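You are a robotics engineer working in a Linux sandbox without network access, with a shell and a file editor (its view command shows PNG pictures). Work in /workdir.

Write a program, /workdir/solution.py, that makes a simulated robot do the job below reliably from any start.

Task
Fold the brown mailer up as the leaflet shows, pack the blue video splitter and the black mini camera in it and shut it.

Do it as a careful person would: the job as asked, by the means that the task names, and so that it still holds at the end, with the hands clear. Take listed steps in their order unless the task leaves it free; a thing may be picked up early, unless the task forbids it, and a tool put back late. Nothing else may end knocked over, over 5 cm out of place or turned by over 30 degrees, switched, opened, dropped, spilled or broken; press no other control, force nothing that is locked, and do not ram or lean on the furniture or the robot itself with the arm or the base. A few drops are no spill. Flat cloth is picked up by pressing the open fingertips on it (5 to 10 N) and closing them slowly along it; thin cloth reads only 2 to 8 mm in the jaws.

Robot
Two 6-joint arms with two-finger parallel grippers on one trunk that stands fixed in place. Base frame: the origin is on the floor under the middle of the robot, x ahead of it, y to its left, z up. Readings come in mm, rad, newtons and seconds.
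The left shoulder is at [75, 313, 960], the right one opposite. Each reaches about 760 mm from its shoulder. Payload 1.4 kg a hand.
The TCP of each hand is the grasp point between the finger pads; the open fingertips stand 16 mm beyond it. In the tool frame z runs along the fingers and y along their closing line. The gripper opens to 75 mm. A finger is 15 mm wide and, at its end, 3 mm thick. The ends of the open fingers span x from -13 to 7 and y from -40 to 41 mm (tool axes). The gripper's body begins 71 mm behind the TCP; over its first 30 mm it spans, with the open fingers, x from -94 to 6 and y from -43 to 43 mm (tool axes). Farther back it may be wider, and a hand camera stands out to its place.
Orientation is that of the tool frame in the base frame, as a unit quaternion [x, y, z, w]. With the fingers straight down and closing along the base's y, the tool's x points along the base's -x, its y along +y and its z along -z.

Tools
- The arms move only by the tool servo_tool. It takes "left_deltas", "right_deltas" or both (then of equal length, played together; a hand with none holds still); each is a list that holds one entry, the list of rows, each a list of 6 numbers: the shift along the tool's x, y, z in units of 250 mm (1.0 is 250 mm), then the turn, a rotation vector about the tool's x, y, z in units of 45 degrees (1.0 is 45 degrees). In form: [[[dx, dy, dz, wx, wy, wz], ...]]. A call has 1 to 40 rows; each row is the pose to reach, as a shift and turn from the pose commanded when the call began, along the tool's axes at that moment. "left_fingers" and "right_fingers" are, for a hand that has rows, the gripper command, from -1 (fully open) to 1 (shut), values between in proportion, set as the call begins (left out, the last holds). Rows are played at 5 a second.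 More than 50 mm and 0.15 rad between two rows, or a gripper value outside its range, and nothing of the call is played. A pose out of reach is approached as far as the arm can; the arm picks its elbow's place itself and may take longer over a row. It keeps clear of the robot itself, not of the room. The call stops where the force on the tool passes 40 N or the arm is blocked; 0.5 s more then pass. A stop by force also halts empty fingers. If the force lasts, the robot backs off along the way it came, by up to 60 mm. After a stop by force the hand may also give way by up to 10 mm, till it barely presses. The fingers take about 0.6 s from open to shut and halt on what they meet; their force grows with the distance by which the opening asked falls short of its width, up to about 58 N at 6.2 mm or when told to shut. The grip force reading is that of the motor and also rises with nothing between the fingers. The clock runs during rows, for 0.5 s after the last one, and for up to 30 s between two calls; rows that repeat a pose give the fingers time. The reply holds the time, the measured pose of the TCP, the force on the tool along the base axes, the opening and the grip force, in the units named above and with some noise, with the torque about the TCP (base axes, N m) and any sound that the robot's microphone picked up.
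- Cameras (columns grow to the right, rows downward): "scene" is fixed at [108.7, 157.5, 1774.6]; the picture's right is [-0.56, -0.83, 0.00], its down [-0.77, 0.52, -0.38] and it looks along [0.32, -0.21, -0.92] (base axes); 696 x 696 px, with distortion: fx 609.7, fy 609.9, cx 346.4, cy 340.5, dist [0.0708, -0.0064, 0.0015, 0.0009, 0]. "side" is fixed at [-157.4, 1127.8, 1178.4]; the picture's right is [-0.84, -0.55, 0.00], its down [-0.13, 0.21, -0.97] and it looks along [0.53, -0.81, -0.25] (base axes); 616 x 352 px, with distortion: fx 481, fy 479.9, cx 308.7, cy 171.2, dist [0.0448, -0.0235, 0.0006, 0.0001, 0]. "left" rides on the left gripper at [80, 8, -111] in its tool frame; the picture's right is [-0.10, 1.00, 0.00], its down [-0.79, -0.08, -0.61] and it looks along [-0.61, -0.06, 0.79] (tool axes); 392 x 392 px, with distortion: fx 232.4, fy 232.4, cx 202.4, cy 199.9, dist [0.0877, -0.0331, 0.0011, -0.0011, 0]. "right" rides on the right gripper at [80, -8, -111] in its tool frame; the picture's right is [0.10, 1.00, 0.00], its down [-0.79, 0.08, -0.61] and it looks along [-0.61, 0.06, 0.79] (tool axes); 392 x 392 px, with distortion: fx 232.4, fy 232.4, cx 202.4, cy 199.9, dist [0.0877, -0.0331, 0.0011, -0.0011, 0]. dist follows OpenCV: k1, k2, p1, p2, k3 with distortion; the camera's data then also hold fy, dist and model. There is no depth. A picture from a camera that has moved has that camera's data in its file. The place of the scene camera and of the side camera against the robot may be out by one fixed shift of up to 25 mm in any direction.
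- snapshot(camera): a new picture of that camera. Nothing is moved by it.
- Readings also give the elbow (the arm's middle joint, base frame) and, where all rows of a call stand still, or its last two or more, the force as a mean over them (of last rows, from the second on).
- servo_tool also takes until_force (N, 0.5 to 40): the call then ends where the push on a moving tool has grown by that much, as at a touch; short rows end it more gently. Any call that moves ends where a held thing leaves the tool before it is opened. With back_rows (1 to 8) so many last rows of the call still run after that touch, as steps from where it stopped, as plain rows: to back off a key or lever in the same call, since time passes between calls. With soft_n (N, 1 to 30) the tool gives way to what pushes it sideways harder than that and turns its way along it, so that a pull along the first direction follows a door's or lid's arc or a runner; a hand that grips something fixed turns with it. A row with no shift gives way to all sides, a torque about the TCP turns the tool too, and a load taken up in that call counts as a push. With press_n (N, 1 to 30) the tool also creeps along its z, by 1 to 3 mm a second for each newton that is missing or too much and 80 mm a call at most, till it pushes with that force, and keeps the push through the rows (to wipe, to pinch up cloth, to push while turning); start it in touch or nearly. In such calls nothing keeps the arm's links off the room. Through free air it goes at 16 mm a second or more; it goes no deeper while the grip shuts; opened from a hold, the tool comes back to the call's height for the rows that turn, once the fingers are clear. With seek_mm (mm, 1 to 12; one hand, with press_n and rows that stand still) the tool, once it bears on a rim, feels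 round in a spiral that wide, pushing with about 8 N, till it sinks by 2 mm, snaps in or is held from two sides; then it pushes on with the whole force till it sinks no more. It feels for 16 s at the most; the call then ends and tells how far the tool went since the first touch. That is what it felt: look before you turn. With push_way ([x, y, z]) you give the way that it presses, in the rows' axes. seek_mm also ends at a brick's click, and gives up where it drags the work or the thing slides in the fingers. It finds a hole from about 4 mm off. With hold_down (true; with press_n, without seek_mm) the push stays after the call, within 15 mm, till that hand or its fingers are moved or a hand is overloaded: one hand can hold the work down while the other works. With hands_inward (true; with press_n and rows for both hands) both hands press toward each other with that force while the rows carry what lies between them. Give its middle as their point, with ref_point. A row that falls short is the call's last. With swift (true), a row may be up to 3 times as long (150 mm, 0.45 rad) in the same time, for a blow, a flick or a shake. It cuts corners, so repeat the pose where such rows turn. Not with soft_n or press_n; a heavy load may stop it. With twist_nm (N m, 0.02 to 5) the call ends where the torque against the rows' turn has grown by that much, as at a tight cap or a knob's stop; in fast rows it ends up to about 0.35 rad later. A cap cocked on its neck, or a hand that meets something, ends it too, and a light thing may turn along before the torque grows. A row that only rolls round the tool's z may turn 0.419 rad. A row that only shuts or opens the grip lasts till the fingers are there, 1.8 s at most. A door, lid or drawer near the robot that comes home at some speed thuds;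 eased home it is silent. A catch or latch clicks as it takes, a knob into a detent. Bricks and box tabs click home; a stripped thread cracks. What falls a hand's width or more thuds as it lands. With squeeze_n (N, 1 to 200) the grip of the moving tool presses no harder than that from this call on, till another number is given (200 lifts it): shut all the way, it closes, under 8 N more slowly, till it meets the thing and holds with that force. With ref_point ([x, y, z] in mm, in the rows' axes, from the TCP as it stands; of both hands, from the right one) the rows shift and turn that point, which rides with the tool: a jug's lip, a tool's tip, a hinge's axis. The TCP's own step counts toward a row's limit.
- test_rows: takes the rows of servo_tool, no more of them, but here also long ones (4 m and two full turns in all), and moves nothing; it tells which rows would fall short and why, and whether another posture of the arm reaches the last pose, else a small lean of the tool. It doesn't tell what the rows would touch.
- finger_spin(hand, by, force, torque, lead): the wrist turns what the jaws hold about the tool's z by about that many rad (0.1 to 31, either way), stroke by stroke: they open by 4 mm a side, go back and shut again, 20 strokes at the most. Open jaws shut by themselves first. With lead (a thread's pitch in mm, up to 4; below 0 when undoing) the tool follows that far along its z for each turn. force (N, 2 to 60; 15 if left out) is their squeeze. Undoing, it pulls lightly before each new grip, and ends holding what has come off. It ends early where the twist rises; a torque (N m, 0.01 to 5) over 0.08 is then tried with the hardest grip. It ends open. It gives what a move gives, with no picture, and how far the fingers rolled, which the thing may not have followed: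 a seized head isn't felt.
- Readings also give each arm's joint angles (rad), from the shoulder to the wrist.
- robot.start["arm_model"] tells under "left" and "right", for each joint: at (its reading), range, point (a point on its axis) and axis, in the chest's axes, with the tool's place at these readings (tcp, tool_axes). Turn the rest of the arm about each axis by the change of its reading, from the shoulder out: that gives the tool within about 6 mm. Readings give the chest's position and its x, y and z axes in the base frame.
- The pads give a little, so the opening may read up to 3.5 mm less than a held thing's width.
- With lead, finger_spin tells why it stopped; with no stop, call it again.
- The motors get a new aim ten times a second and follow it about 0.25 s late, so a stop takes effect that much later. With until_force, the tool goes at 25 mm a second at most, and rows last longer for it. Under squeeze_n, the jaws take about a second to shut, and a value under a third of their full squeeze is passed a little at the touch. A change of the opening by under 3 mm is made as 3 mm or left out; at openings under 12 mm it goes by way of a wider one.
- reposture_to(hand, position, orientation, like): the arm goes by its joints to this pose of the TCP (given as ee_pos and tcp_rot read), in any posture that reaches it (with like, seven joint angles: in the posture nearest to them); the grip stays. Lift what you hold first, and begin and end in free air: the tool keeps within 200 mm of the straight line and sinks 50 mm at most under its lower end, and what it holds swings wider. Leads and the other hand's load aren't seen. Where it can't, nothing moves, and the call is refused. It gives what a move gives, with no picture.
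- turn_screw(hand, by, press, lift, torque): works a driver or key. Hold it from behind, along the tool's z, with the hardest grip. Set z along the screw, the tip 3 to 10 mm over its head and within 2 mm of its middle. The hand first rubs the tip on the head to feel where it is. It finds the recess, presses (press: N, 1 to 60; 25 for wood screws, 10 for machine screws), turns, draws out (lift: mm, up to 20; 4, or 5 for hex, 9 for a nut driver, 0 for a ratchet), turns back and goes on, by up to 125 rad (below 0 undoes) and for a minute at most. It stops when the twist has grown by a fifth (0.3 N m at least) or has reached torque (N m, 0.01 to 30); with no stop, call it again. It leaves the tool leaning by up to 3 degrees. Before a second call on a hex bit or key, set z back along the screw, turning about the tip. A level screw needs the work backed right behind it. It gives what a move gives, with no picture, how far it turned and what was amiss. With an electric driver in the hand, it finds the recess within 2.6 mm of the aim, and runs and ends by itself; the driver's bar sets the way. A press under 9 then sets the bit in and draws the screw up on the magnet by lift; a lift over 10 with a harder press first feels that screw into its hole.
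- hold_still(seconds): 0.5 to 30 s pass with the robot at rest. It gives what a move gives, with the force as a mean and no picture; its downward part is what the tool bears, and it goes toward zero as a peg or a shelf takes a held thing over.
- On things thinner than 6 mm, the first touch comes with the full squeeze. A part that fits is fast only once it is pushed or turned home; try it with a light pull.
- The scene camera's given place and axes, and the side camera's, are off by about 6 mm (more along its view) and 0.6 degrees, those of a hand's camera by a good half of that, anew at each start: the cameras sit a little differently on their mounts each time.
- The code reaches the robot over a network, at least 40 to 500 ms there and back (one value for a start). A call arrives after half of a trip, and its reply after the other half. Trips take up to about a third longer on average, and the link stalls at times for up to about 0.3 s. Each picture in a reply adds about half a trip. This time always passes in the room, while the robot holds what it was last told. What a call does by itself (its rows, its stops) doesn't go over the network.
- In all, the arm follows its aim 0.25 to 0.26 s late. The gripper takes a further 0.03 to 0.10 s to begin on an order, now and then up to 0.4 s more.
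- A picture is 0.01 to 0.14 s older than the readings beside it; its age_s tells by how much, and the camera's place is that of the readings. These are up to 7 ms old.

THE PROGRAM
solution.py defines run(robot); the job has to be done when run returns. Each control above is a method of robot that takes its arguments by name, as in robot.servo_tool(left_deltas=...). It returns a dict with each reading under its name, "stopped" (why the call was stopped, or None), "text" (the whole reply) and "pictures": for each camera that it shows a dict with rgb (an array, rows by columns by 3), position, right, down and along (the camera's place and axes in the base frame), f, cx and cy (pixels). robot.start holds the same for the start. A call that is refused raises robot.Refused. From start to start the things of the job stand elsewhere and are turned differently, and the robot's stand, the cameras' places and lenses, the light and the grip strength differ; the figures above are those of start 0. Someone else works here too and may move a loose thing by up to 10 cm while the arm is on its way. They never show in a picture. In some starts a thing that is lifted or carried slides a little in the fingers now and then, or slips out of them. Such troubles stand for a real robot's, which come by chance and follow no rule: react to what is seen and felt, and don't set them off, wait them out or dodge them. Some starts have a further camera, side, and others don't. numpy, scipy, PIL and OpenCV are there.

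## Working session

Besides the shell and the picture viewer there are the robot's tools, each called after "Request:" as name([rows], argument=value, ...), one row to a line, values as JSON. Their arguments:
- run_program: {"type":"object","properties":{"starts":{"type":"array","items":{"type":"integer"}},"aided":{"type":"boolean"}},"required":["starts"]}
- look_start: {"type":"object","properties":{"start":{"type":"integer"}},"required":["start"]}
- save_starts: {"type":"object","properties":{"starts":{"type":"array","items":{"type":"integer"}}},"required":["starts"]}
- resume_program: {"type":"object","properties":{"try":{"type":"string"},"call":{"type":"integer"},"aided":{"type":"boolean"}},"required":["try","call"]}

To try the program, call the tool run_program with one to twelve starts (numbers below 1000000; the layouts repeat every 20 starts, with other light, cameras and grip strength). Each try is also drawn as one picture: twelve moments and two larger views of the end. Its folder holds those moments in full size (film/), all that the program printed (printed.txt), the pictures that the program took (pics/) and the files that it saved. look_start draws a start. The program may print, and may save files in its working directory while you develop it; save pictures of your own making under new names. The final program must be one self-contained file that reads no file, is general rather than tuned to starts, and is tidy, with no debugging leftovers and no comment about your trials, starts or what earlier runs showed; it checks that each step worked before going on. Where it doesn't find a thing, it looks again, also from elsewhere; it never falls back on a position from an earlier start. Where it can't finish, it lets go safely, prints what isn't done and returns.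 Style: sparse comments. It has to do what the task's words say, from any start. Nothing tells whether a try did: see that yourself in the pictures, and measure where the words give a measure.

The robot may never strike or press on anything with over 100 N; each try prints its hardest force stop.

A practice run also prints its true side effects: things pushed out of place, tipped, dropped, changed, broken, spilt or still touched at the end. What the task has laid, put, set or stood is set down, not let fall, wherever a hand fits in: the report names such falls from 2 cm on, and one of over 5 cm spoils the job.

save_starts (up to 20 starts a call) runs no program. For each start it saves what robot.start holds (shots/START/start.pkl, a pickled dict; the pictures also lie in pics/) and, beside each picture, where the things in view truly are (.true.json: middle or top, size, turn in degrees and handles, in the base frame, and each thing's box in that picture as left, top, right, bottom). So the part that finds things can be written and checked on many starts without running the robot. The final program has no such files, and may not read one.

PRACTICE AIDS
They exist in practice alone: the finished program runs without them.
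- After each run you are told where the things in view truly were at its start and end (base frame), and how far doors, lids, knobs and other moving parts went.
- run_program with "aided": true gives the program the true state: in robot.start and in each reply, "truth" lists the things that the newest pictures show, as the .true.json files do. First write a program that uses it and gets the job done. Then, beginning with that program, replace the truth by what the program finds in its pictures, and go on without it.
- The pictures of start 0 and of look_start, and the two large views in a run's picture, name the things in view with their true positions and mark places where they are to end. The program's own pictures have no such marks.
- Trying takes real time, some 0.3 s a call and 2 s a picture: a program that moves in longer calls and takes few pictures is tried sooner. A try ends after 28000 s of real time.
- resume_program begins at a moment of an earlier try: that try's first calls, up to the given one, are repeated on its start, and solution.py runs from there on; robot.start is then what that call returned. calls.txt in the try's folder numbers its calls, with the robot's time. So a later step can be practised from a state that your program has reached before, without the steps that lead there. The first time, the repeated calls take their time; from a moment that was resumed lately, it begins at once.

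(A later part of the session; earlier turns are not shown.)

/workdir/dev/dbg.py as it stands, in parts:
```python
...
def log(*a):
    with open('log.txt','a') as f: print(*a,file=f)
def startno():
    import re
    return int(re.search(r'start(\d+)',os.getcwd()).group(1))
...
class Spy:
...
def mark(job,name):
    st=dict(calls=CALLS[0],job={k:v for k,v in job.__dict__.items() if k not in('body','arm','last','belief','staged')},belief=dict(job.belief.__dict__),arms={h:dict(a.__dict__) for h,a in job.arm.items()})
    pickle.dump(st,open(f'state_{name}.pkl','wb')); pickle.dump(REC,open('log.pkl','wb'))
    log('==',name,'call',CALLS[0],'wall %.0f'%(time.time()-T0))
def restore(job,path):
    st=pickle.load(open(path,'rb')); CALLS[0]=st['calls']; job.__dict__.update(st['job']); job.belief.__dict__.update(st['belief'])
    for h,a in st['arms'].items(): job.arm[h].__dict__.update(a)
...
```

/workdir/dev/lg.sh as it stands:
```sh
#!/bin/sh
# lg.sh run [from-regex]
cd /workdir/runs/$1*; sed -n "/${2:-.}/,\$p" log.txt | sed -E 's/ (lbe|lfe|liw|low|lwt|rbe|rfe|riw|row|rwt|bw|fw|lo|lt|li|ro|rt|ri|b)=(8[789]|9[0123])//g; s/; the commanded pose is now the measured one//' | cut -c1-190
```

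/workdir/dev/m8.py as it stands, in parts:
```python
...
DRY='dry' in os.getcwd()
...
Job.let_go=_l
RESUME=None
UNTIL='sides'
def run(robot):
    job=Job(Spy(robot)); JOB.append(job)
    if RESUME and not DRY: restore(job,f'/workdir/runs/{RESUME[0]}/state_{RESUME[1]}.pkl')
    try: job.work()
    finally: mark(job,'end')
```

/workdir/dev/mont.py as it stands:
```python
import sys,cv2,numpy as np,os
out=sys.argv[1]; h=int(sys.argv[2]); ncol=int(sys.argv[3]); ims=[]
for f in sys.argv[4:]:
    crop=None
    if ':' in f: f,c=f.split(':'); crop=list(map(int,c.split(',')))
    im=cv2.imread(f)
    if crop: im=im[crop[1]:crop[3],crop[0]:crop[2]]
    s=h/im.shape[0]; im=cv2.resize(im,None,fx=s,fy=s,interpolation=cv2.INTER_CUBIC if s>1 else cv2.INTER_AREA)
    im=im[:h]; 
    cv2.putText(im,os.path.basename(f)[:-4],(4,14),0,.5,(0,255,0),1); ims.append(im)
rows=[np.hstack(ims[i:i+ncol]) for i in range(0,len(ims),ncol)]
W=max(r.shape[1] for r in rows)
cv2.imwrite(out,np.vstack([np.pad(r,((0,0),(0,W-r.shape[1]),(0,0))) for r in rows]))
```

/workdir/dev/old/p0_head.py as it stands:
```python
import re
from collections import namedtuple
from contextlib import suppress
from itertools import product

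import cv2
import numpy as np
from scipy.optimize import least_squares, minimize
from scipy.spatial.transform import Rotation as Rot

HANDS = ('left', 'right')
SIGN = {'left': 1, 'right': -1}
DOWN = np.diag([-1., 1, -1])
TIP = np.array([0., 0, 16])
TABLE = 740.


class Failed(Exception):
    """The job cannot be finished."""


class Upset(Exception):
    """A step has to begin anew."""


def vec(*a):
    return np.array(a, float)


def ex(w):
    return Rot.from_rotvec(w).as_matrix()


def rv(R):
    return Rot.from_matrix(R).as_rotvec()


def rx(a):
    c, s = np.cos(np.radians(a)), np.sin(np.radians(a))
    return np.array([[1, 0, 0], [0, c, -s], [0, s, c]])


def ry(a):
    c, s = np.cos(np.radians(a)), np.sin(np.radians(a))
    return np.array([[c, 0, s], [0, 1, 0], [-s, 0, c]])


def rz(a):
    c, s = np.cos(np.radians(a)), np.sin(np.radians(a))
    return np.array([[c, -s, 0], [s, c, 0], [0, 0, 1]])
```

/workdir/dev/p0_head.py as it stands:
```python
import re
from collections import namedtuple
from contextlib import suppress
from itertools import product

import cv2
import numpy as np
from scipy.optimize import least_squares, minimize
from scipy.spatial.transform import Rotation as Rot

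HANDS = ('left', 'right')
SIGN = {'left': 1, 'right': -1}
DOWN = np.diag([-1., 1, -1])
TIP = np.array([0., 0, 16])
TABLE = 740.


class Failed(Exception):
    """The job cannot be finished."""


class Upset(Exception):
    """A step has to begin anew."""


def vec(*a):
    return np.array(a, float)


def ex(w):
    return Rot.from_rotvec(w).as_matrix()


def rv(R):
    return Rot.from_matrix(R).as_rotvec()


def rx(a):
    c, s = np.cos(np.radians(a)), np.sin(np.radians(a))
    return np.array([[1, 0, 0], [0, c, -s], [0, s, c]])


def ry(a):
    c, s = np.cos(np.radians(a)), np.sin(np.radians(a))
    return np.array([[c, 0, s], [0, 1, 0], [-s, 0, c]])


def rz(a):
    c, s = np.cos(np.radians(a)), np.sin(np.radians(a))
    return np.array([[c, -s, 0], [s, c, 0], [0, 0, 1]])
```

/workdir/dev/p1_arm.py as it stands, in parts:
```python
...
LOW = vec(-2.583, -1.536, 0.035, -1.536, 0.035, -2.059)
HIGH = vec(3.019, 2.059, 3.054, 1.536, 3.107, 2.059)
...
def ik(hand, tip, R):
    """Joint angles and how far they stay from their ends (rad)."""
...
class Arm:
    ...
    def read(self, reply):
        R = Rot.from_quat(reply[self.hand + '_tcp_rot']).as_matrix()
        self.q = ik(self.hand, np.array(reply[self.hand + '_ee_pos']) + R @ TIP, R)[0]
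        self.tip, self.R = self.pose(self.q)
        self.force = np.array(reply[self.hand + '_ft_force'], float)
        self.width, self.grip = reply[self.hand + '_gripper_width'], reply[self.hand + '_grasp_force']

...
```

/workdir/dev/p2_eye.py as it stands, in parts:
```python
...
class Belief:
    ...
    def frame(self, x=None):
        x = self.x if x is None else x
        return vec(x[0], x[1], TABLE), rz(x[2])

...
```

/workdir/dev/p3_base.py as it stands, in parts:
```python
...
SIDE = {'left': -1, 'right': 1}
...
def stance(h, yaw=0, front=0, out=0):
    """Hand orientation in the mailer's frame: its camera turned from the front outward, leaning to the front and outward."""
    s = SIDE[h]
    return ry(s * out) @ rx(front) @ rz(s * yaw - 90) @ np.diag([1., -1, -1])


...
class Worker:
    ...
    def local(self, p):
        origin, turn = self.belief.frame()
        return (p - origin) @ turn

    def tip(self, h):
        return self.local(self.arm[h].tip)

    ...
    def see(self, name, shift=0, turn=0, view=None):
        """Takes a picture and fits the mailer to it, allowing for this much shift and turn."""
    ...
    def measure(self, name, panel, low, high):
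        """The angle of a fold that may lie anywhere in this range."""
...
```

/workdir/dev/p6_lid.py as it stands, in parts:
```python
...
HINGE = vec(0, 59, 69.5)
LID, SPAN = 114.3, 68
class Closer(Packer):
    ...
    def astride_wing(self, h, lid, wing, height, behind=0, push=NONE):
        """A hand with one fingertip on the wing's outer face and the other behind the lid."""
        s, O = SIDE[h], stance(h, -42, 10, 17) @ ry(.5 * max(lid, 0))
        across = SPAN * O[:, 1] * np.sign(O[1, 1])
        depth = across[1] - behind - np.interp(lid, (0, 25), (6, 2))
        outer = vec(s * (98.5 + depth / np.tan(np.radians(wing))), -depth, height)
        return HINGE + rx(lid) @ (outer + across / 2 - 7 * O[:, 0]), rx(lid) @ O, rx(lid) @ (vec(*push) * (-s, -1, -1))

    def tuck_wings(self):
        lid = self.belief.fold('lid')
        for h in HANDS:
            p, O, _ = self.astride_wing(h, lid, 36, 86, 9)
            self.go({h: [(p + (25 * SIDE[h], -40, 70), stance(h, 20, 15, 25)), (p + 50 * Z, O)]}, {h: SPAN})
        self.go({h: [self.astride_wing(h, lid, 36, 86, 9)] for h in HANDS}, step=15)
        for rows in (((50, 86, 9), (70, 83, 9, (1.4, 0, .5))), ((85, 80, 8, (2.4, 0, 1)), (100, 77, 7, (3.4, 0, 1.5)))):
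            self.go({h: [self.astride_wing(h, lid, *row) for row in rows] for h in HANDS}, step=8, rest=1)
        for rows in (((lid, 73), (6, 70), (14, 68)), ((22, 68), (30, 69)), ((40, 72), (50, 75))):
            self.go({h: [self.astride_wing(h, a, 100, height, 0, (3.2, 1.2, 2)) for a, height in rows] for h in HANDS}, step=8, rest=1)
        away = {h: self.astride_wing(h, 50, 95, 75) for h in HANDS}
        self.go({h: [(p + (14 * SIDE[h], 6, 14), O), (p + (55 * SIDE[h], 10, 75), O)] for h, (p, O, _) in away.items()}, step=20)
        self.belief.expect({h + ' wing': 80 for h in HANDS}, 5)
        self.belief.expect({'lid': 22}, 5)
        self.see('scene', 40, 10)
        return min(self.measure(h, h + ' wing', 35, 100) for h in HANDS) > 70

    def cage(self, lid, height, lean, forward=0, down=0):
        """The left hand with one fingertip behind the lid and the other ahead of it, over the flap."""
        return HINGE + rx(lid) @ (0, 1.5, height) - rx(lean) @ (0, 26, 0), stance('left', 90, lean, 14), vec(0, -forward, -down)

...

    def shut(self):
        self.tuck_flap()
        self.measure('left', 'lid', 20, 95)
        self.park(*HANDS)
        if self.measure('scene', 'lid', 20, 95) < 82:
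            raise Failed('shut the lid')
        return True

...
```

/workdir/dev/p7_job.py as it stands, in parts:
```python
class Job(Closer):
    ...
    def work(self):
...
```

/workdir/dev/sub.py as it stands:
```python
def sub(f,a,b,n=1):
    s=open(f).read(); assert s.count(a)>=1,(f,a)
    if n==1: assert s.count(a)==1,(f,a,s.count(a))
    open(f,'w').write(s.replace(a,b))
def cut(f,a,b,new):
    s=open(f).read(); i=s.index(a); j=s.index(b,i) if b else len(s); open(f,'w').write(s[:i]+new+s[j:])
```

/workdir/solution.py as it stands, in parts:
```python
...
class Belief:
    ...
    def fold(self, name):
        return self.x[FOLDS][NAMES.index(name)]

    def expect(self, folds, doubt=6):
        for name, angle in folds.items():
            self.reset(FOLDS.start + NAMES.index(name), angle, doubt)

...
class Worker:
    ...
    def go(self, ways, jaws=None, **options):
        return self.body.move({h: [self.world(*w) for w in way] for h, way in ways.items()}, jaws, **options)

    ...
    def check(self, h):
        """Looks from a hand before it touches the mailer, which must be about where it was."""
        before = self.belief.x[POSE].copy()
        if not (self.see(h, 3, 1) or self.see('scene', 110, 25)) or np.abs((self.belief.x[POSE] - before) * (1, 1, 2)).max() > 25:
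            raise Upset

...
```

View /tmp/a.png

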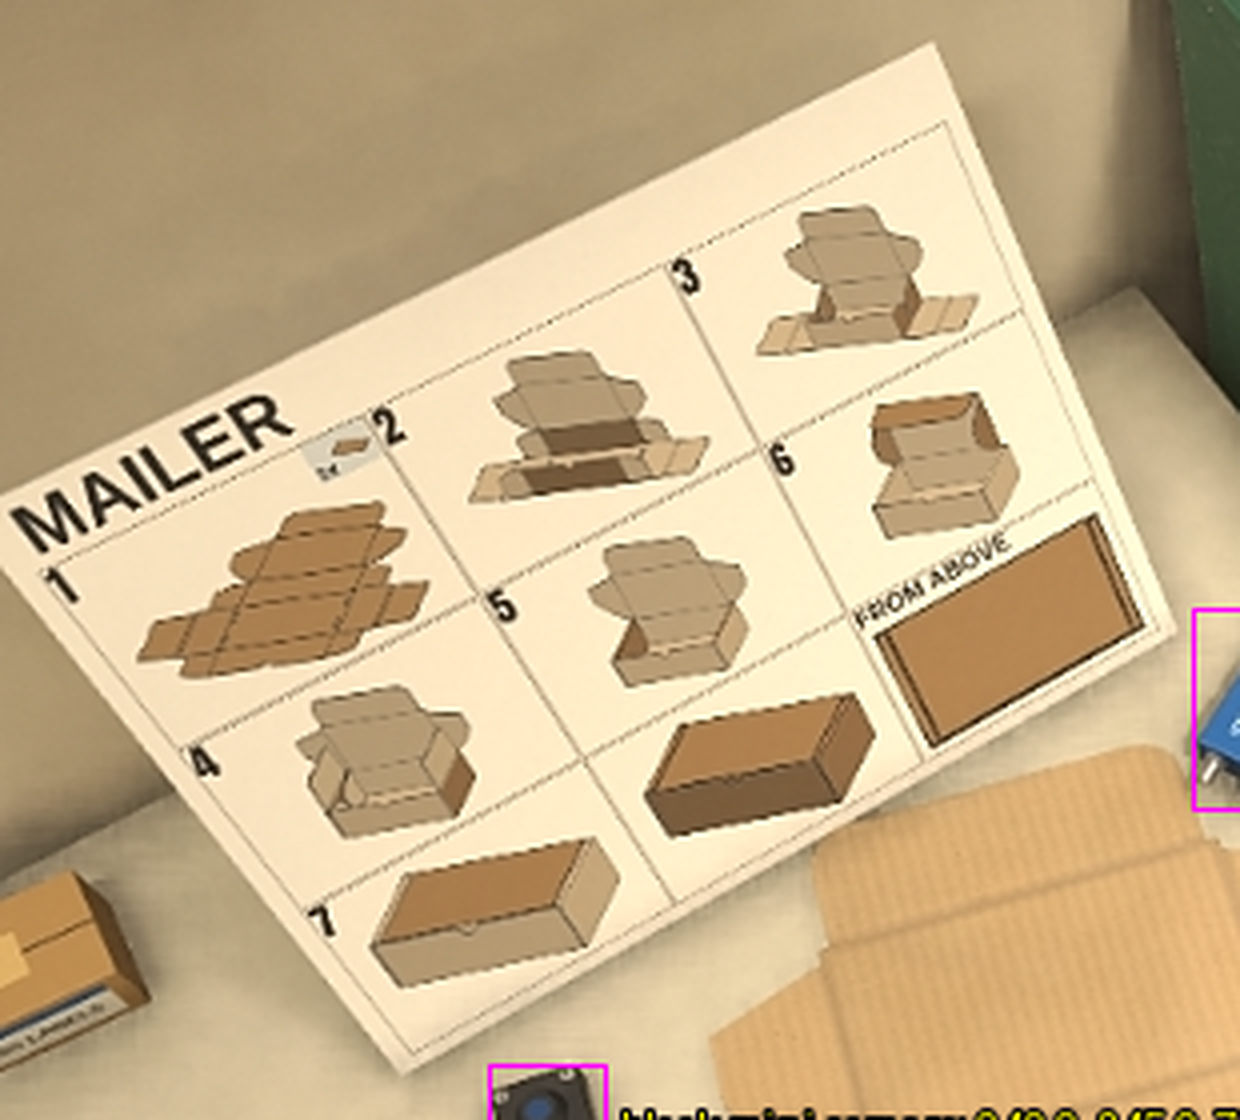

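```bash
cd /workdir/dev; cat sub.py; cat > /tmp/r.py <<'E'
import numpy as np
src=''.join(open(f'/workdir/dev/{f}').read() for f in ('p0_head.py','p1_arm.py','p2_eye.py','p3_base.py')); exec(src)
H=vec(0,59,69.5)
for out in (0,7,14):
  for x,y in ((350,-15),(350,100),(410,-15),(410,100)):
    o=[]
    for lid,a,lean,up in ((20,125,-10,30),(20,125,-10,0),(22,68,-8,0),(45,68,15,0),(68,68,38,0),(90,70,-3,0),(90,70,-3,70)):
        p=H+rx(lid)@(0,1.5,a)-rx(lean)@(0,26,0)+up*Z; O=stance('left',90,lean,out); T=rz(-87)
        q,m=ik('left',vec(x,y,740)+T@p,T@O); o.append('%.2f(%d)'%(m,np.argmin(np.minimum(q-LOW,HIGH-q))+1))
    print(out,x,y,*o)
E
python3 /tmp/r.py
```

```text
def sub(f,a,b,n=1):
    s=open(f).read(); assert s.count(a)>=1,(f,a)
    if n==1: assert s.count(a)==1,(f,a,s.count(a))
    open(f,'w').write(s.replace(a,b))
def cut(f,a,b,new):
    s=open(f).read(); i=s.index(a); j=s.index(b,i) if b else len(s); open(f,'w').write(s[:i]+new+s[j:])
0 350 -15 -0.57(4) -0.35(4) 0.02(4) 0.62(4) 0.92(5) 0.48(4) 0.24(4)
0 350 100 -0.05(4) 0.08(4) 0.29(4) 0.83(4) 0.73(3) 0.68(4) 0.43(4)
0 410 -15 -2.12(4) -1.58(4) -1.00(4) 0.55(4) 0.96(5) 0.33(4) 0.06(4)
0 410 100 -0.27(4) -0.10(4) 0.13(4) 0.79(4) 0.86(3) 0.58(4) 0.34(4)
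7 350 -15 -0.22(4) -0.02(4) 0.22(4) 0.78(4) 0.97(5) 0.65(4) 0.41(4)
7 350 100 0.05(4) 0.17(4) 0.39(4) 0.94(4) 0.63(3) 0.79(4) 0.53(4)
7 410 -15 -1.39(4) -0.84(4) -0.23(4) 0.71(4) 1.02(5) 0.51(4) 0.26(4)
7 410 100 -0.13(4) 0.02(4) 0.24(4) 0.90(4) 0.77(3) 0.69(4) 0.44(4)
14 350 -15 0.02(4) 0.16(4) 0.38(4) 0.94(4) 1.00(3) 0.80(4) 0.56(4)
14 350 100 0.14(4) 0.26(4) 0.47(4) 0.90(3) 0.54(3) 0.89(4) 0.62(4)
14 410 -15 -0.66(4) -0.22(4) 0.14(4) 0.87(4) 1.08(5) 0.67(4) 0.43(4)
14 410 100 -0.02(4) 0.11(4) 0.33(4) 1.01(4) 0.68(3) 0.79(4) 0.54(4)
```

```bash
cat > /tmp/r.py <<'E'
import numpy as np
src=''.join(open(f'/workdir/dev/{f}').read() for f in ('p0_head.py','p1_arm.py','p2_eye.py','p3_base.py')); exec(src)
H=vec(0,59,69.5)
for out,u in ((14,-25),(20,-25),(26,-25)):
  for x,y,yaw in ((350,-15,-87),(350,100,-87),(400,-15,-87),(400,-15,-80),(400,-15,-95),(410,100,-87)):
    o=[]
    for lid,a,lean,up in ((20,125,5,35),(20,110,0,0),(20,90,-4,0),(24,68,-6,0),(45,68,15,0),(68,68,38,0),(90,70,-3,0),(90,70,3,70)):
        p=H+rx(lid)@(u,1.5,a)-rx(lean)@(0,26,0)+up*Z; O=rx(lean)@stance('left',90,0,out); T=rz(yaw)
        q,m=ik('left',vec(x,y,740)+T@p,T@O); o.append('%5.2f(%d)'%(m,np.argmin(np.minimum(q-LOW,HIGH-q))+1))
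    print(out,x,y,yaw,*o)
E
python3 /tmp/r.py
```

```text
14 350 -15 -87  0.39(4)  0.47(4)  0.45(4)  0.48(4)  0.98(4)  0.83(3)  0.84(4)  0.70(4)
14 350 100 -87  0.43(4)  0.52(4)  0.50(4)  0.53(4)  0.82(3)  0.40(3)  0.90(4)  0.74(4)
14 400 -15 -87  0.30(4)  0.37(4)  0.32(4)  0.34(4)  0.93(4)  0.93(3)  0.74(4)  0.63(4)
14 400 -15 -80  0.32(4)  0.40(4)  0.37(4)  0.39(4)  0.92(4)  1.01(3)  0.77(4)  0.64(4)
14 400 -15 -95  0.28(4)  0.32(4)  0.26(4)  0.27(4)  0.94(4)  0.85(3)  0.70(4)  0.60(4)
14 410 100 -87  0.37(4)  0.44(4)  0.39(4)  0.41(4)  1.02(4)  0.56(3)  0.80(4)  0.68(4)
20 350 -15 -87  0.51(4)  0.59(4)  0.57(4)  0.60(4)  1.08(3)  0.72(3)  0.96(4)  0.82(4)
20 350 100 -87  0.50(4)  0.59(4)  0.56(4)  0.60(4)  0.75(3)  0.32(3)  0.88(3)  0.81(4)
20 400 -15 -87  0.43(4)  0.49(4)  0.45(4)  0.47(4)  1.05(4)  0.82(3)  0.86(4)  0.75(4)
20 400 -15 -80  0.46(4)  0.54(4)  0.51(4)  0.54(4)  1.05(4)  0.90(3)  0.91(4)  0.77(4)
20 400 -15 -95  0.38(4)  0.43(4)  0.37(4)  0.38(4)  1.04(4)  0.76(3)  0.80(4)  0.70(4)
20 410 100 -87  0.44(4)  0.50(4)  0.46(4)  0.48(4)  0.96(3)  0.49(3)  0.87(4)  0.75(4)
26 350 -15 -87  0.62(4)  0.71(4)  0.68(4)  0.72(4)  0.97(3)  0.62(3)  1.09(3)  0.93(4)
26 350 100 -87  0.56(4)  0.65(4)  0.63(4)  0.66(4)  0.69(3)  0.24(3)  0.82(3)  0.87(4)
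26 400 -15 -87  0.55(4)  0.61(4)  0.57(4)  0.59(4)  1.14(3)  0.73(3)  0.98(4)  0.86(4)
26 400 -15 -80  0.59(4)  0.68(4)  0.65(4)  0.68(4)  1.14(3)  0.79(3)  1.05(4)  0.91(4)
26 400 -15 -95  0.48(4)  0.53(4)  0.47(4)  0.48(4)  1.10(6)  0.69(3)  0.89(4)  0.80(4)
26 410 100 -87  0.51(4)  0.57(4)  0.52(4)  0.55(4)  0.90(3)  0.42(3)  0.94(4)  0.81(4)
```

```bash
cd /workdir/dev; python3 - <<'E'
from sub import *
cut('p6_lid.py','    def cage(','    def shut(','''    def cage(self, lid, height, tilt, gap=0, ahead=0, down=0):
        """The left hand with one fingertip behind the lid and the other on the flap, tilted back against the lid."""
        turn = rx(lid - tilt)
        p = HINGE + rx(lid) @ (-25, 1.5 + gap, height) - turn @ (0, 26, 0) + self.bias
        return p, turn @ stance('left', 90, 0, 14), rx(lid) @ (0, -ahead, -down)

    def tuck_flap(self):
        h, lid = 'left', self.belief.fold('lid')
        p, O, _ = self.cage(lid, 150, 12, 8)
        self.go({'right': [((230, -40, 150), stance('right', 30, 10, 10))], h: [(p + (-75, -10, 10), stance(h, 60, 10, 15)), (p, O)]}, {h: 52}, rest=1)
        self.check(h)
        lid = self.belief.fold('lid')
        strokes = [[(lid, 135, 17, 8), (lid, 112, 20, 7, 0, 2.5), (lid, 90, 24, 2, 0, 3.5)], [(lid + 4, 68, 30, 0, 1.5, 4.5)]]
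        strokes += [[(a, 68, 30, 0, 3, 3.5)] for a in np.linspace(lid + 4, 68, 5)[1:]]
        strokes += [[(72, 68, 45, 0, 4.5, 2), (76, 68, 61, 0, 5.5)], [(88, 70, 91, 0, 8)]]
        for rows in strokes:
            self.go({h: [self.cage(*row) for row in rows]}, step=7, rest=1)
        p, O, _ = self.cage(88, 70, 88)
        self.go({h: [(p + (0, -4, 12), O), (p + (0, -4, 70), O)]}, step=20)
        self.belief.expect({'lid': 89, 'flap': 90, 'left wing': 89, 'right wing': 89}, 3)

''')
cut('m8.py','RESUME=None',None,'''RESUME=None
UNTIL='shut'
Closer.bias=np.zeros(3)
def run(robot):
    job=Job(Spy(robot)); JOB.append(job)
    if RESUME and not DRY: restore(job,f'/workdir/runs/{RESUME[0]}_start{startno()}/state_{RESUME[1]}.pkl')
    with suppress(OSError): exec(open('/workdir/dev/tweak.py').read(),globals())
    try: job.work()
    finally: mark(job,'end')
''')
E
cat > mk.sh <<'E'
#!/bin/sh
# mk.sh [NNN stage]
cd /workdir/dev; sh build.sh p4_fold.py p5_pack.py p6_lid.py p7_job.py dbg.py m8.py
if [ -n "$1" ]; then sed -i "s/^RESUME=None/RESUME=('$1','$2')/" ../solution.py; grep "^== $2 " ../runs/$1_*/log.txt; fi
E
echo > tweak.py; sh mk.sh 032 shut
```

```text
../runs/032_start204/log.txt:== shut call 284 wall 1048
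../runs/032_start206/log.txt:== shut call 278 wall 1209
../runs/032_start214/log.txt:== shut call 262 wall 1167
../runs/032_start219/log.txt:== shut call 260 wall 1048
```

Request:
resume_program(try="032_start219", call=260, aided=true)

```text
start 219: the program ran to its end; ended at 485 s after 17 calls; force stops 0; side effects: none; picture: runs/037_start219/film.png
truly, at the start (base frame, mm): brown mailer middle [388.0, 49.0, 741.0], turned -106.0 degrees; blue video splitter middle [599.0, -200.0, 750.0], turned 143.0 degrees; brown mailer inside top [392.0, 48.0, 743.0], turned -106.0 degrees; black mini camera middle [556.0, 269.0, 751.0], turned 23.0 degrees; folded work shorts middle [408.0, 528.0, 764.0], turned -89.0 degrees; folded work shorts middle [402.0, 519.0, 748.0], turned -91.0 degrees; top tool cabinet drawer middle [551.0, -650.0, 872.0], slid to 0.0 (shut 0.0, open 375.0); brown mailer right inner wall middle [329.0, -159.0, 741.0], turned to 0.0 degrees (shut 90.0, open 0.0); second tool cabinet drawer middle [551.0, -650.0, 779.0], slid to 0.0 (shut 0.0, open 375.0); brown mailer right wall top middle [339.0, -124.0, 741.0], turned to 0.0 degrees (shut 90.0, open 0.0); brown mailer left front ear middle [336.0, 201.0, 741.0], turned to -0.0 degrees (shut 90.0, open 0.0); brown mailer left inner wall middle [447.0, 258.0, 741.0], turned to 0.0 degrees (shut 90.0, open 0.0); brown mailer right outer wall middle [349.0, -88.0, 741.0], turned to -0.0 degrees (shut 90.0, open 0.0); brown mailer left wall top middle [437.0, 222.0, 741.0], turned to 0.0 degrees (shut 90.0, open 0.0); brown mailer right back ear middle [440.0, -102.0, 741.0], turned to 0.0 degrees (shut 90.0, open 0.0); third tool cabinet drawer middle [551.0,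 -650.0, 685.0], slid to 0.0 (shut 0.0, open 375.0)
truly, at the end (base frame, mm): brown mailer middle [316.0, 91.0, 741.0], turned -84.0 degrees; blue video splitter middle [333.0, 68.0, 753.0], turned -81.0 degrees; brown mailer inside top [320.0, 91.0, 743.0], turned -84.0 degrees; black mini camera middle [322.0, 147.0, 754.0], turned -173.0 degrees; folded work shorts middle [408.0, 528.0, 764.0], turned -89.0 degrees; brown mailer left lid wing middle [329.0, 203.0, 860.0], turned to 58.9 degrees (shut 90.0, open 0.0); folded work shorts middle [402.0, 519.0, 748.0], turned -91.0 degrees; brown mailer left wall top middle [306.0, 195.0, 810.0], turned to 86.9 degrees (shut 90.0, open 0.0); brown mailer left front ear middle [273.0, 192.0, 774.0], turned to 89.5 degrees (shut 90.0, open 0.0); brown mailer left outer wall middle [305.0, 199.0, 776.0], turned to 89.6 degrees (shut 90.0, open 0.0); brown mailer left inner wall middle [306.0, 192.0, 776.0], turned to 92.5 degrees (shut 90.0, open 0.0); brown mailer left back ear middle [338.0, 199.0, 774.0], turned to 89.5 degrees (shut 90.0, open 0.0); top tool cabinet drawer middle [551.0, -650.0, 872.0], slid to 0.0 (shut 0.0, open 375.0); brown mailer tuck flap middle [315.0, 91.0, 918.0], turned to 78.4 degrees (shut 90.0, open 0.0); brown mailer lid middle [360.0, 95.0, 865.0], turned to 15.6 degrees (shut 90.0, open 0.0); second tool cabinet drawer middle [551.0, -650.0, 779.0], slid to 0.0 (shut 0.0, open 375.0)
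truly, parts that move: top tool cabinet drawer slides from 0 (shut) to 375 (open) mm: 0 at the start, 0 to 0 on the way, 0 at the end; brown mailer right inner wall turns from 90 (shut) to 0 (open) degrees: 0 at the start, 0 to 110.8 on the way, 85.7 at the end; second tool cabinet drawer slides from 0 (shut) to 375 (open) mm: 0 at the start, 0 to 0 on the way, 0 at the end; brown mailer right wall top turns from 90 (shut) to 0 (open) degrees: 0 at the start, -0.1 to 98.1 on the way, 93.6 at the end; brown mailer left front ear turns from 90 (shut) to 0 (open) degrees: -0 at the start, -71.3 to 172 on the way, 89.5 at the end; brown mailer left inner wall turns from 90 (shut) to 0 (open) degrees: 0 at the start, 0 to 110.9 on the way, 92.5 at the end; brown mailer right outer wall turns from 90 (shut) to 0 (open) degrees: -0 at the start, -0.1 to 90.4 on the way, 89.6 at the end; brown mailer left wall top turns from 90 (shut) to 0 (open) degrees: 0 at the start, 0 to 87.3 on the way, 86.9 at the end
The mailer is packed and shut.
```

```bash
cd /workdir/dev; sh lg.sh 037_start219; ls ../runs/037_start219; python3 mont.py /tmp/a.png 500 3 ../runs/037_start219/fit26*_left.png ../runs/037_start219/film/0[2-6]*
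```

```text
== shut call 260 wall 966
tuck_flap:3 #261 460s L -27,-11,209 e-2,-1,-1 F-3,-2,-2 w52/0 | R 230,-41,148 e-0,-1,-2 F2,-3,-1 w68/0 l=19 liw=101 llw=81 lwt=78 rlw=80 tf=52 @385,63,-84
  see left OK 71 87 pose 386.1,58.4,-86.2 moved 1.3,2.5,-0.9 f=92 l=20 f=54 lw=79 lt=84 li=95 rw=78
tuck_flap:10 #263 463s L -27,5,155 e-2,-1,-2 F-1,-4,2 w52/1 l=20 liw=101 llw=81 lwt=78 rlw=80 tf=96 @385,63,-84
tuck_flap:10 #264 464s L -26,8,136 e-1,1,1 F-1,-2,7 w52/1 l=20 liw=101 llw=82 lwt=79 rlw=80 tf=116 @385,63,-84
tuck_flap:10 #265 466s L -24,6,127 e1,10,3 F0,3,4 w52/2 l=21 liw=100 llw=82 lwt=79 rlw=80 tf=126 @385,63,-84
tuck_flap:10 #266 467s L -22,4,120 e3,17,9 F1,3,4 w53/4 l=20 liw=100 llw=82 lwt=79 rlw=80 tf=126 @382,62,-84
tuck_flap:10 #267 469s L -20,-4,110 e5,16,14 F2,2,4 w53/6 l=29 llw=86 rlw=85 rwt=95 tf=124 @380,61,-84
tuck_flap:10 #268 470s L -20,-10,95 e5,14,14 F-1,-0,6 w53/5 l=41 llw=88 rlw=88 rwt=95 tf=124 @380,61,-84
tuck_flap:10 #269 472s L -21,-3,98 e4,29,17 F-2,2,7 w53/8 l=31 llw=87 rlw=86 rwt=95 tf=128 @380,61,-84
tuck_flap:10 #270 473s L -21,7,92 e4,43,17 F-2,-0,12 w53/4 l=27 llw=85 rlw=84 rwt=95 tf=138 @380,61,-84
tuck_flap:12 #271 475s L -30,-43,141 e-5,-2,-3 F-1,-1,-4 w52/3 l=6 llw=59 rlw=59 rwt=94 tf=126 @307,82,-85 tilt 8
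  see left BAD 51 289 pose 386.1,58.4,-86.2 moved 0.0,0.0,0.0 f=92 l=89 f=90 lw=89 lt=84 li=95 rw=89
  see left BAD 58 287 pose 386.1,58.4,-86.2 moved 0.0,0.0,0.0 f=92 l=95 f=90 lw=89 lt=84 li=95 rw=89
  see scene BAD 130 250 pose 386.1,58.4,-86.2 moved 0.0,0.0,0.0 f=92 l=95 f=90 lw=89 lt=84 li=95 rw=89
  see scene BAD 136 385 pose 386.1,58.4,-86.2 moved 0.0,0.0,0.0 f=92 l=95 f=90 lw=89 lt=84 li=95 rw=89
  see scene BAD 119 372 pose 386.1,58.4,-86.2 moved 0.0,0.0,0.0 f=92 l=95 f=90 lw=89 lt=84 li=95 rw=89
  MEASURE scene lid 95 true 6 lead -0.5
  MEASURE left lid 95 true 6 lead -0.5
route:10 #275 482s L -425,-160,242 e-2,-2,-3 F1,-2,-2 w74/0 l=16 llw=59 riw=86 rlw=58 rwt=94 tf=78 @316,91,-84
route:10 #276 485s R 517,-220,244 e2,1,-1 F-2,-2,-2 w75/0 l=16 llw=59 tf=78 @316,91,-84
  see scene OK 306 352 pose 315.6,83.8,-84.2 moved -70.5,25.4,1.9 f=93 l=93 f=90 lbe=82 lw=89 lt=85 li=96 rw=89
  see scene OK 306 351 pose 316.1,83.3,-84.2 moved 0.5,-0.4,0.0 f=93 l=85 f=90 lbe=82 lw=89 lt=86 li=97 rw=89
  MEASURE scene lid 85 true 16 lead 30.6
== end call 277 wall 1021
calls.txt
film
film.png
fit262_left.png
fit272_left.png
fit273_scene.png
fit274_scene.png
fit277_scene.png
log.pkl
log.txt
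pics
printed.txt
solution.py
state_end.pkl
state_shut.pkl
```

View /tmp/a.png

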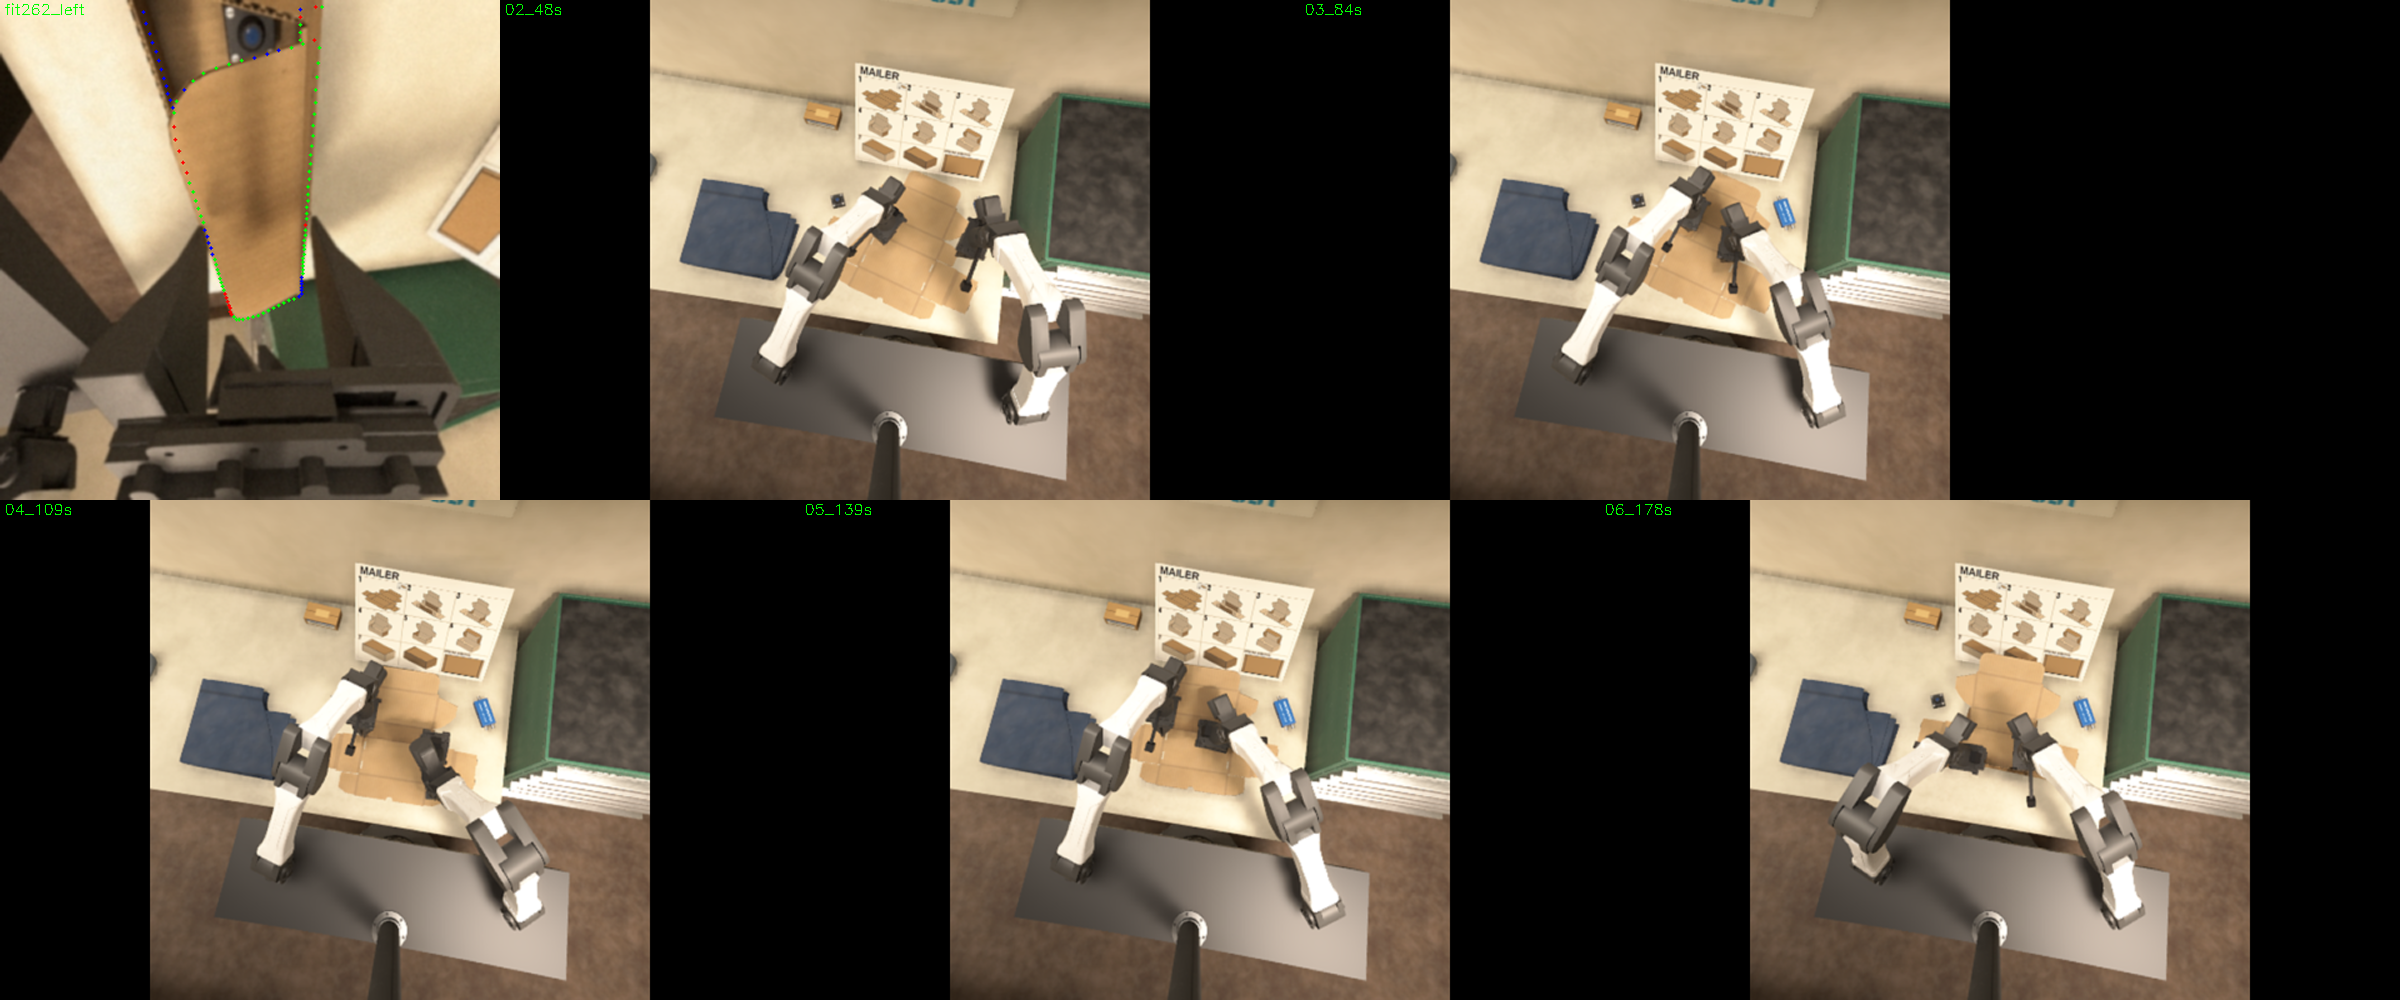

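```bash
cd /workdir/dev; cat fo.py; python3 fo.py 037_start219:263:271; echo; python3 fo.py 028_start13:236:243; echo; python3 fo.py 032_start219:252:257; sh lg.sh 027 | tail -22
```

```text
import pickle,sys,numpy as np,re
for spec in sys.argv[1:]:
    st,a,b=spec.split(':'); R=pickle.load(open(f'/workdir/runs/{st}/log.pkl','rb'))
    print(st,' '.join(f"{e['n']}:L{np.linalg.norm(e['r']['left_ft_force']):.0f}/R{np.linalg.norm(e['r']['right_ft_force']):.0f}" for e in R if int(a)<=e['n']<=int(b) and 'left_ft_force' in e['r']))
037_start219 263:L4/R3 264:L7/R2 265:L5/R2 266:L5/R2 267:L5/R2 268:L6/R2 269:L7/R1 270:L13/R1 271:L4/R2

028_start13 236:L6/R1 237:L5/R1 238:L8/R1 239:L8/R1 240:L1/R1 241:L5/R1 242:L7/R1 243:L3/R2

032_start219 252:L3/R5 253:L3/R3 254:L4/R3 255:L3/R3 256:L3/R3 257:L3/R3
== tuckf call 231 wall 7
tuck_flap:4 #232 507s L 1,0,218 e1,-5,-7 F-2,-2,-1 w52/0 | R 231,-43,149 e1,-3,-1 F0,-1,1 w68/0 l=20 llw=80 rlw=80 tf=51 @364,-13,-83
tuck_flap:7 #233 510s L 2,-12,154 e2,-5,-1 F5,4,6 w52/2 l=25 llw=84 rlw=82 tf=97 @364,-13,-83
tuck_flap:7 #234 512s L -8,-44,96 e-8,-27,-21 F0,-1,3 w52/0 l=71 llw=89 rlw=89 tf=58 @365,-12,-84
tuck_flap:7 #235 514s L -9,-42,85 e-9,-25,-21 F1,-1,5 w52/0 l=78 llw=89 rlw=89 tf=56 @366,-12,-84
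tuck_flap:7 #236 515s L -9,-40,79 e-9,-21,-20 F-1,-1,4 w52/0 l=82 llw=89 rlw=89 tf=54 @366,-12,-84
tuck_flap:7 #237 517s L -9,-42,73 e-9,-11,-10 F-3,-4,6 w52/0 l=86 llw=89 rlw=89 tf=48 @366,-12,-84
tuck_flap:7 #238 519s L -9,-42,75 e-9,-5,1 F-3,-3,12 w52/0 l=87 llw=89 rlw=89 tf=44 @366,-12,-84
tuck_flap:9 #239 521s L -2,-45,139 e-2,-4,-6 F-2,-0,-2 w52/0 l=62 llw=89 rlw=89 tf=44 @366,-12,-84
== press call 239 wall 40
press_lid:3 #240 525s L -0,-46,74 e-0,-10,4 F1,-2,18 w0/44 l=87 llw=89 rlw=89 tf=35 @366,-12,-84
press_lid:4 #241 527s L -0,-41,153 e-0,-5,-6 F-1,-1,-2 w0/45 l=64 llw=89 rlw=89 tf=42 @366,-12,-84
wait #242 531s  l=64 llw=89 rlw=89 tf=42 @366,-12,-84
== end call 242 wall 61
```

```bash
cd /workdir/dev; cat > /tmp/r.py <<'E'
import numpy as np
src=''.join(open(f'/workdir/dev/{f}').read() for f in ('p0_head.py','p1_arm.py','p2_eye.py','p3_base.py','p4_fold.py','p5_pack.py','p6_lid.py')); exec(src)
np.set_printoptions(precision=0,suppress=True)
for lid,wing,hh in ((22,100,68),(40,100,72),(50,100,75),(50,96,80),(60,90,88),(68,86,94),(72,86,98)):
    p,O,f=Closer.astride_wing(None,'left',lid,wing,hh,0,(3.2,1.2,2))
    ac=SPAN*O[:,1]*np.sign((rx(-lid)@O)[1,1]); a=p+7*O[:,0]+ac/2; b=p+7*O[:,0]-ac/2
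    ms=[]
    for x,y in ((400,-15),(400,100)):
        for h in HANDS:
            pp,OO,_=Closer.astride_wing(None,h,lid,wing,hh); ms.append(round(ik(h,vec(x,y,740)+rz(-87)@pp,rz(-87)@OO)[1],2))
    print(lid,wing,hh,'rear lidframe',rx(-lid)@(a-HINGE),'front',rx(-lid)@(b-HINGE),'front box',b,'z',np.round(O[:,2],2),'cam',p+O@(92,0,-136),ms)
E
python3 /tmp/r.py
```

```text
22 100 68 rear lidframe [-45.   2.  90.] front [-91. -42.  68.] front box [-91.  -6. 117.] z [ 0.  0. -1.] cam [ -72. -107.  245.] [np.float64(0.88), np.float64(1.03), np.float64(0.89), np.float64(0.83)]
40 100 72 rear lidframe [-45.   2.  94.] front [-91. -43.  72.] front box [-91. -20.  97.] z [ 0.  0. -1.] cam [ -91. -146.  202.] [np.float64(0.69), np.float64(0.72), np.float64(0.6), np.float64(0.92)]
50 100 75 rear lidframe [-45.   2.  97.] front [-91. -43.  75.] front box [-91. -26.  85.] z [ 1.  1. -1.] cam [-101. -163.  174.] [np.float64(0.55), np.float64(0.59), np.float64(0.47), np.float64(0.8)]
50 96 80 rear lidframe [-48.   2. 102.] front [-94. -43.  80.] front box [-94. -30.  88.] z [ 1.  1. -1.] cam [-104. -167.  178.] [np.float64(0.54), np.float64(0.57), np.float64(0.46), np.float64(0.78)]
60 90 88 rear lidframe [-52.   2. 110.] front [-98. -43.  88.] front box [-98. -39.  76.] z [ 1.  1. -1.] cam [-118. -184.  149.] [np.float64(0.4), np.float64(0.44), np.float64(0.33), np.float64(0.64)]
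68 86 94 rear lidframe [-55.   2. 116.] front [-101.  -43.   94.] front box [-101.  -44.   65.] z [ 1.  1. -1.] cam [-128. -195.  124.] [np.float64(0.31), np.float64(0.35), np.float64(0.24), np.float64(0.55)]
72 86 98 rear lidframe [-55.   2. 120.] front [-101.  -43.   98.] front box [-101.  -47.   59.] z [ 1.  1. -0.] cam [-132. -200.  111.] [np.float64(0.28), np.float64(0.31), np.float64(0.2), np.float64(0.52)]
```

```bash
cd /workdir/dev; python3 - <<'E'
from sub import *
cut('p6_lid.py','        away = {h: self.astride_wing(h, 50, 95, 75)','    def cage(','''        held = {h: self.astride_wing(h, 50, 100, 75) for h in HANDS}

        def beside(h, lid, push, out=26):
            return held[h][0] + out * SIDE[h] * U + (rx(lid) - rx(50)) @ (97 * Z), held[h][1], rx(lid) @ vec(0, -1, -.7) * push
        self.go({h: [beside(h, 52, 1.5), beside(h, 60, 2), beside(h, 69, 2)] for h in HANDS}, step=8, rest=10)
        self.go({h: [beside(h, 45, 0), (held[h][0] + (60 * SIDE[h], 0, 85), stance(h, 0, 25, 25))] for h in HANDS}, step=20)
        self.belief.expect({h + ' wing': 87 for h in HANDS}, 4)
        self.belief.expect({'lid': 38}, 8)
        self.see('scene', 40, 10)
        return min(self.measure(h, 'lid', 0, 70) for h in HANDS) > 24

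''')
cut('p6_lid.py','    def tuck_flap(','    def shut(','''    def felt_lid(self):
        _, v, z = self.tip('left') + 26 * self.belief.frame()[1].T @ self.arm['left'].R[:, 1] * FLIP - HINGE
        return np.degrees(np.arctan2(-v, z))

    def tuck_flap(self):
        h, lid = 'left', self.belief.fold('lid')
        p, O, _ = self.cage(lid, 150, 17, 8)
        self.go({'right': [((230, -40, 150), stance('right', 30, 10, 10))], h: [(p + (-75, -10, 25), stance(h, 60, 10, 15)), (p, O)]}, {h: 52}, rest=1)
        self.check(h)
        lid, push = self.belief.fold('lid'), 2.5
        self.go({h: [self.cage(*row) for row in ((lid, 135, 20, 8), (lid, 112, 22, 7, 0, 2.5), (lid, 90, 26, 2, 0, 3.5))]}, step=7, rest=1)
        self.go({h: [self.cage(lid + 2, 68, 32, 0, 1, 4.5)]}, step=7, rest=1)
        for _ in range(10):
            lid = self.felt_lid()
            if lid > 63:
                break
            goal = min(lid + 9, 69)
            self.go({h: [self.cage(goal, 68, 33, 0, push, 3.5)]}, step=7, rest=1)
            push = np.clip(push + (goal - self.felt_lid() - 2) / 6, 1, 7)
        for rows in (((72, 68, 45, 0, push + 1, 2), (76, 68, 61, 0, 5.5)), ((88, 70, 91, 0, 8),)):
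            self.go({h: [self.cage(*row) for row in rows]}, step=7, rest=1)
        p, O, _ = self.cage(88, 70, 88)
        self.go({h: [(p + (0, -4, 12), O), (p + (0, -4, 70), O)]}, step=20)
        self.belief.expect({'lid': 89, 'flap': 90, 'left wing': 89, 'right wing': 89}, 3)

''')
E
python3 - <<'E'
import numpy as np
src=''.join(open(f'/workdir/dev/{f}').read() for f in ('p0_head.py','p1_arm.py','p2_eye.py','p3_base.py')); exec(src)
print(np.round(stance('left',90,0,14),2))
E
```

```text
[[-0.97 -0.    0.24]
 [-0.    1.    0.  ]
 [-0.24 -0.   -0.97]]
```

```bash
cd /workdir/dev; python3 - <<'E'
from sub import *
sub('p6_lid.py',"self.tip('left') + 26 * self.belief.frame()[1].T @ self.arm['left'].R[:, 1] * FLIP - HINGE","self.local(self.arm['left'].tip + 26 * self.arm['left'].R[:, 1]) - HINGE")
E
sh mk.sh; python3 dry.py 0 1 4 9 13 2>&1 | grep -E "tuck|start|Err|line|shut|Stop" ; sh mk.sh 032 tuckw
```

```text
Stopped at: lock the left wall. Not done: lock the side walls, pack the video splitter, pack the mini camera, fold the wings, fold the flap, tuck the wings in, shut the lid
start 0 time 354 calls 162
Stopped at: lock the left wall. Not done: lock the side walls, pack the video splitter, pack the mini camera, fold the wings, fold the flap, tuck the wings in, shut the lid
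start 1 time 327 calls 152
Stopped at: lock the left wall. Not done: lock the side walls, pack the video splitter, pack the mini camera, fold the wings, fold the flap, tuck the wings in, shut the lid
start 4 time 340 calls 159
Stopped at: lock the left wall. Not done: lock the side walls, pack the video splitter, pack the mini camera, fold the wings, fold the flap, tuck the wings in, shut the lid
start 9 time 335 calls 155
Stopped at: lock the left wall. Not done: lock the side walls, pack the video splitter, pack the mini camera, fold the wings, fold the flap, tuck the wings in, shut the lid
start 13 time 330 calls 155
../runs/032_start204/log.txt:== tuckw call 272 wall 1019
../runs/032_start206/log.txt:== tuckw call 266 wall 1169
../runs/032_start214/log.txt:== tuckw call 250 wall 1100
../runs/032_start219/log.txt:== tuckw call 248 wall 1023
```

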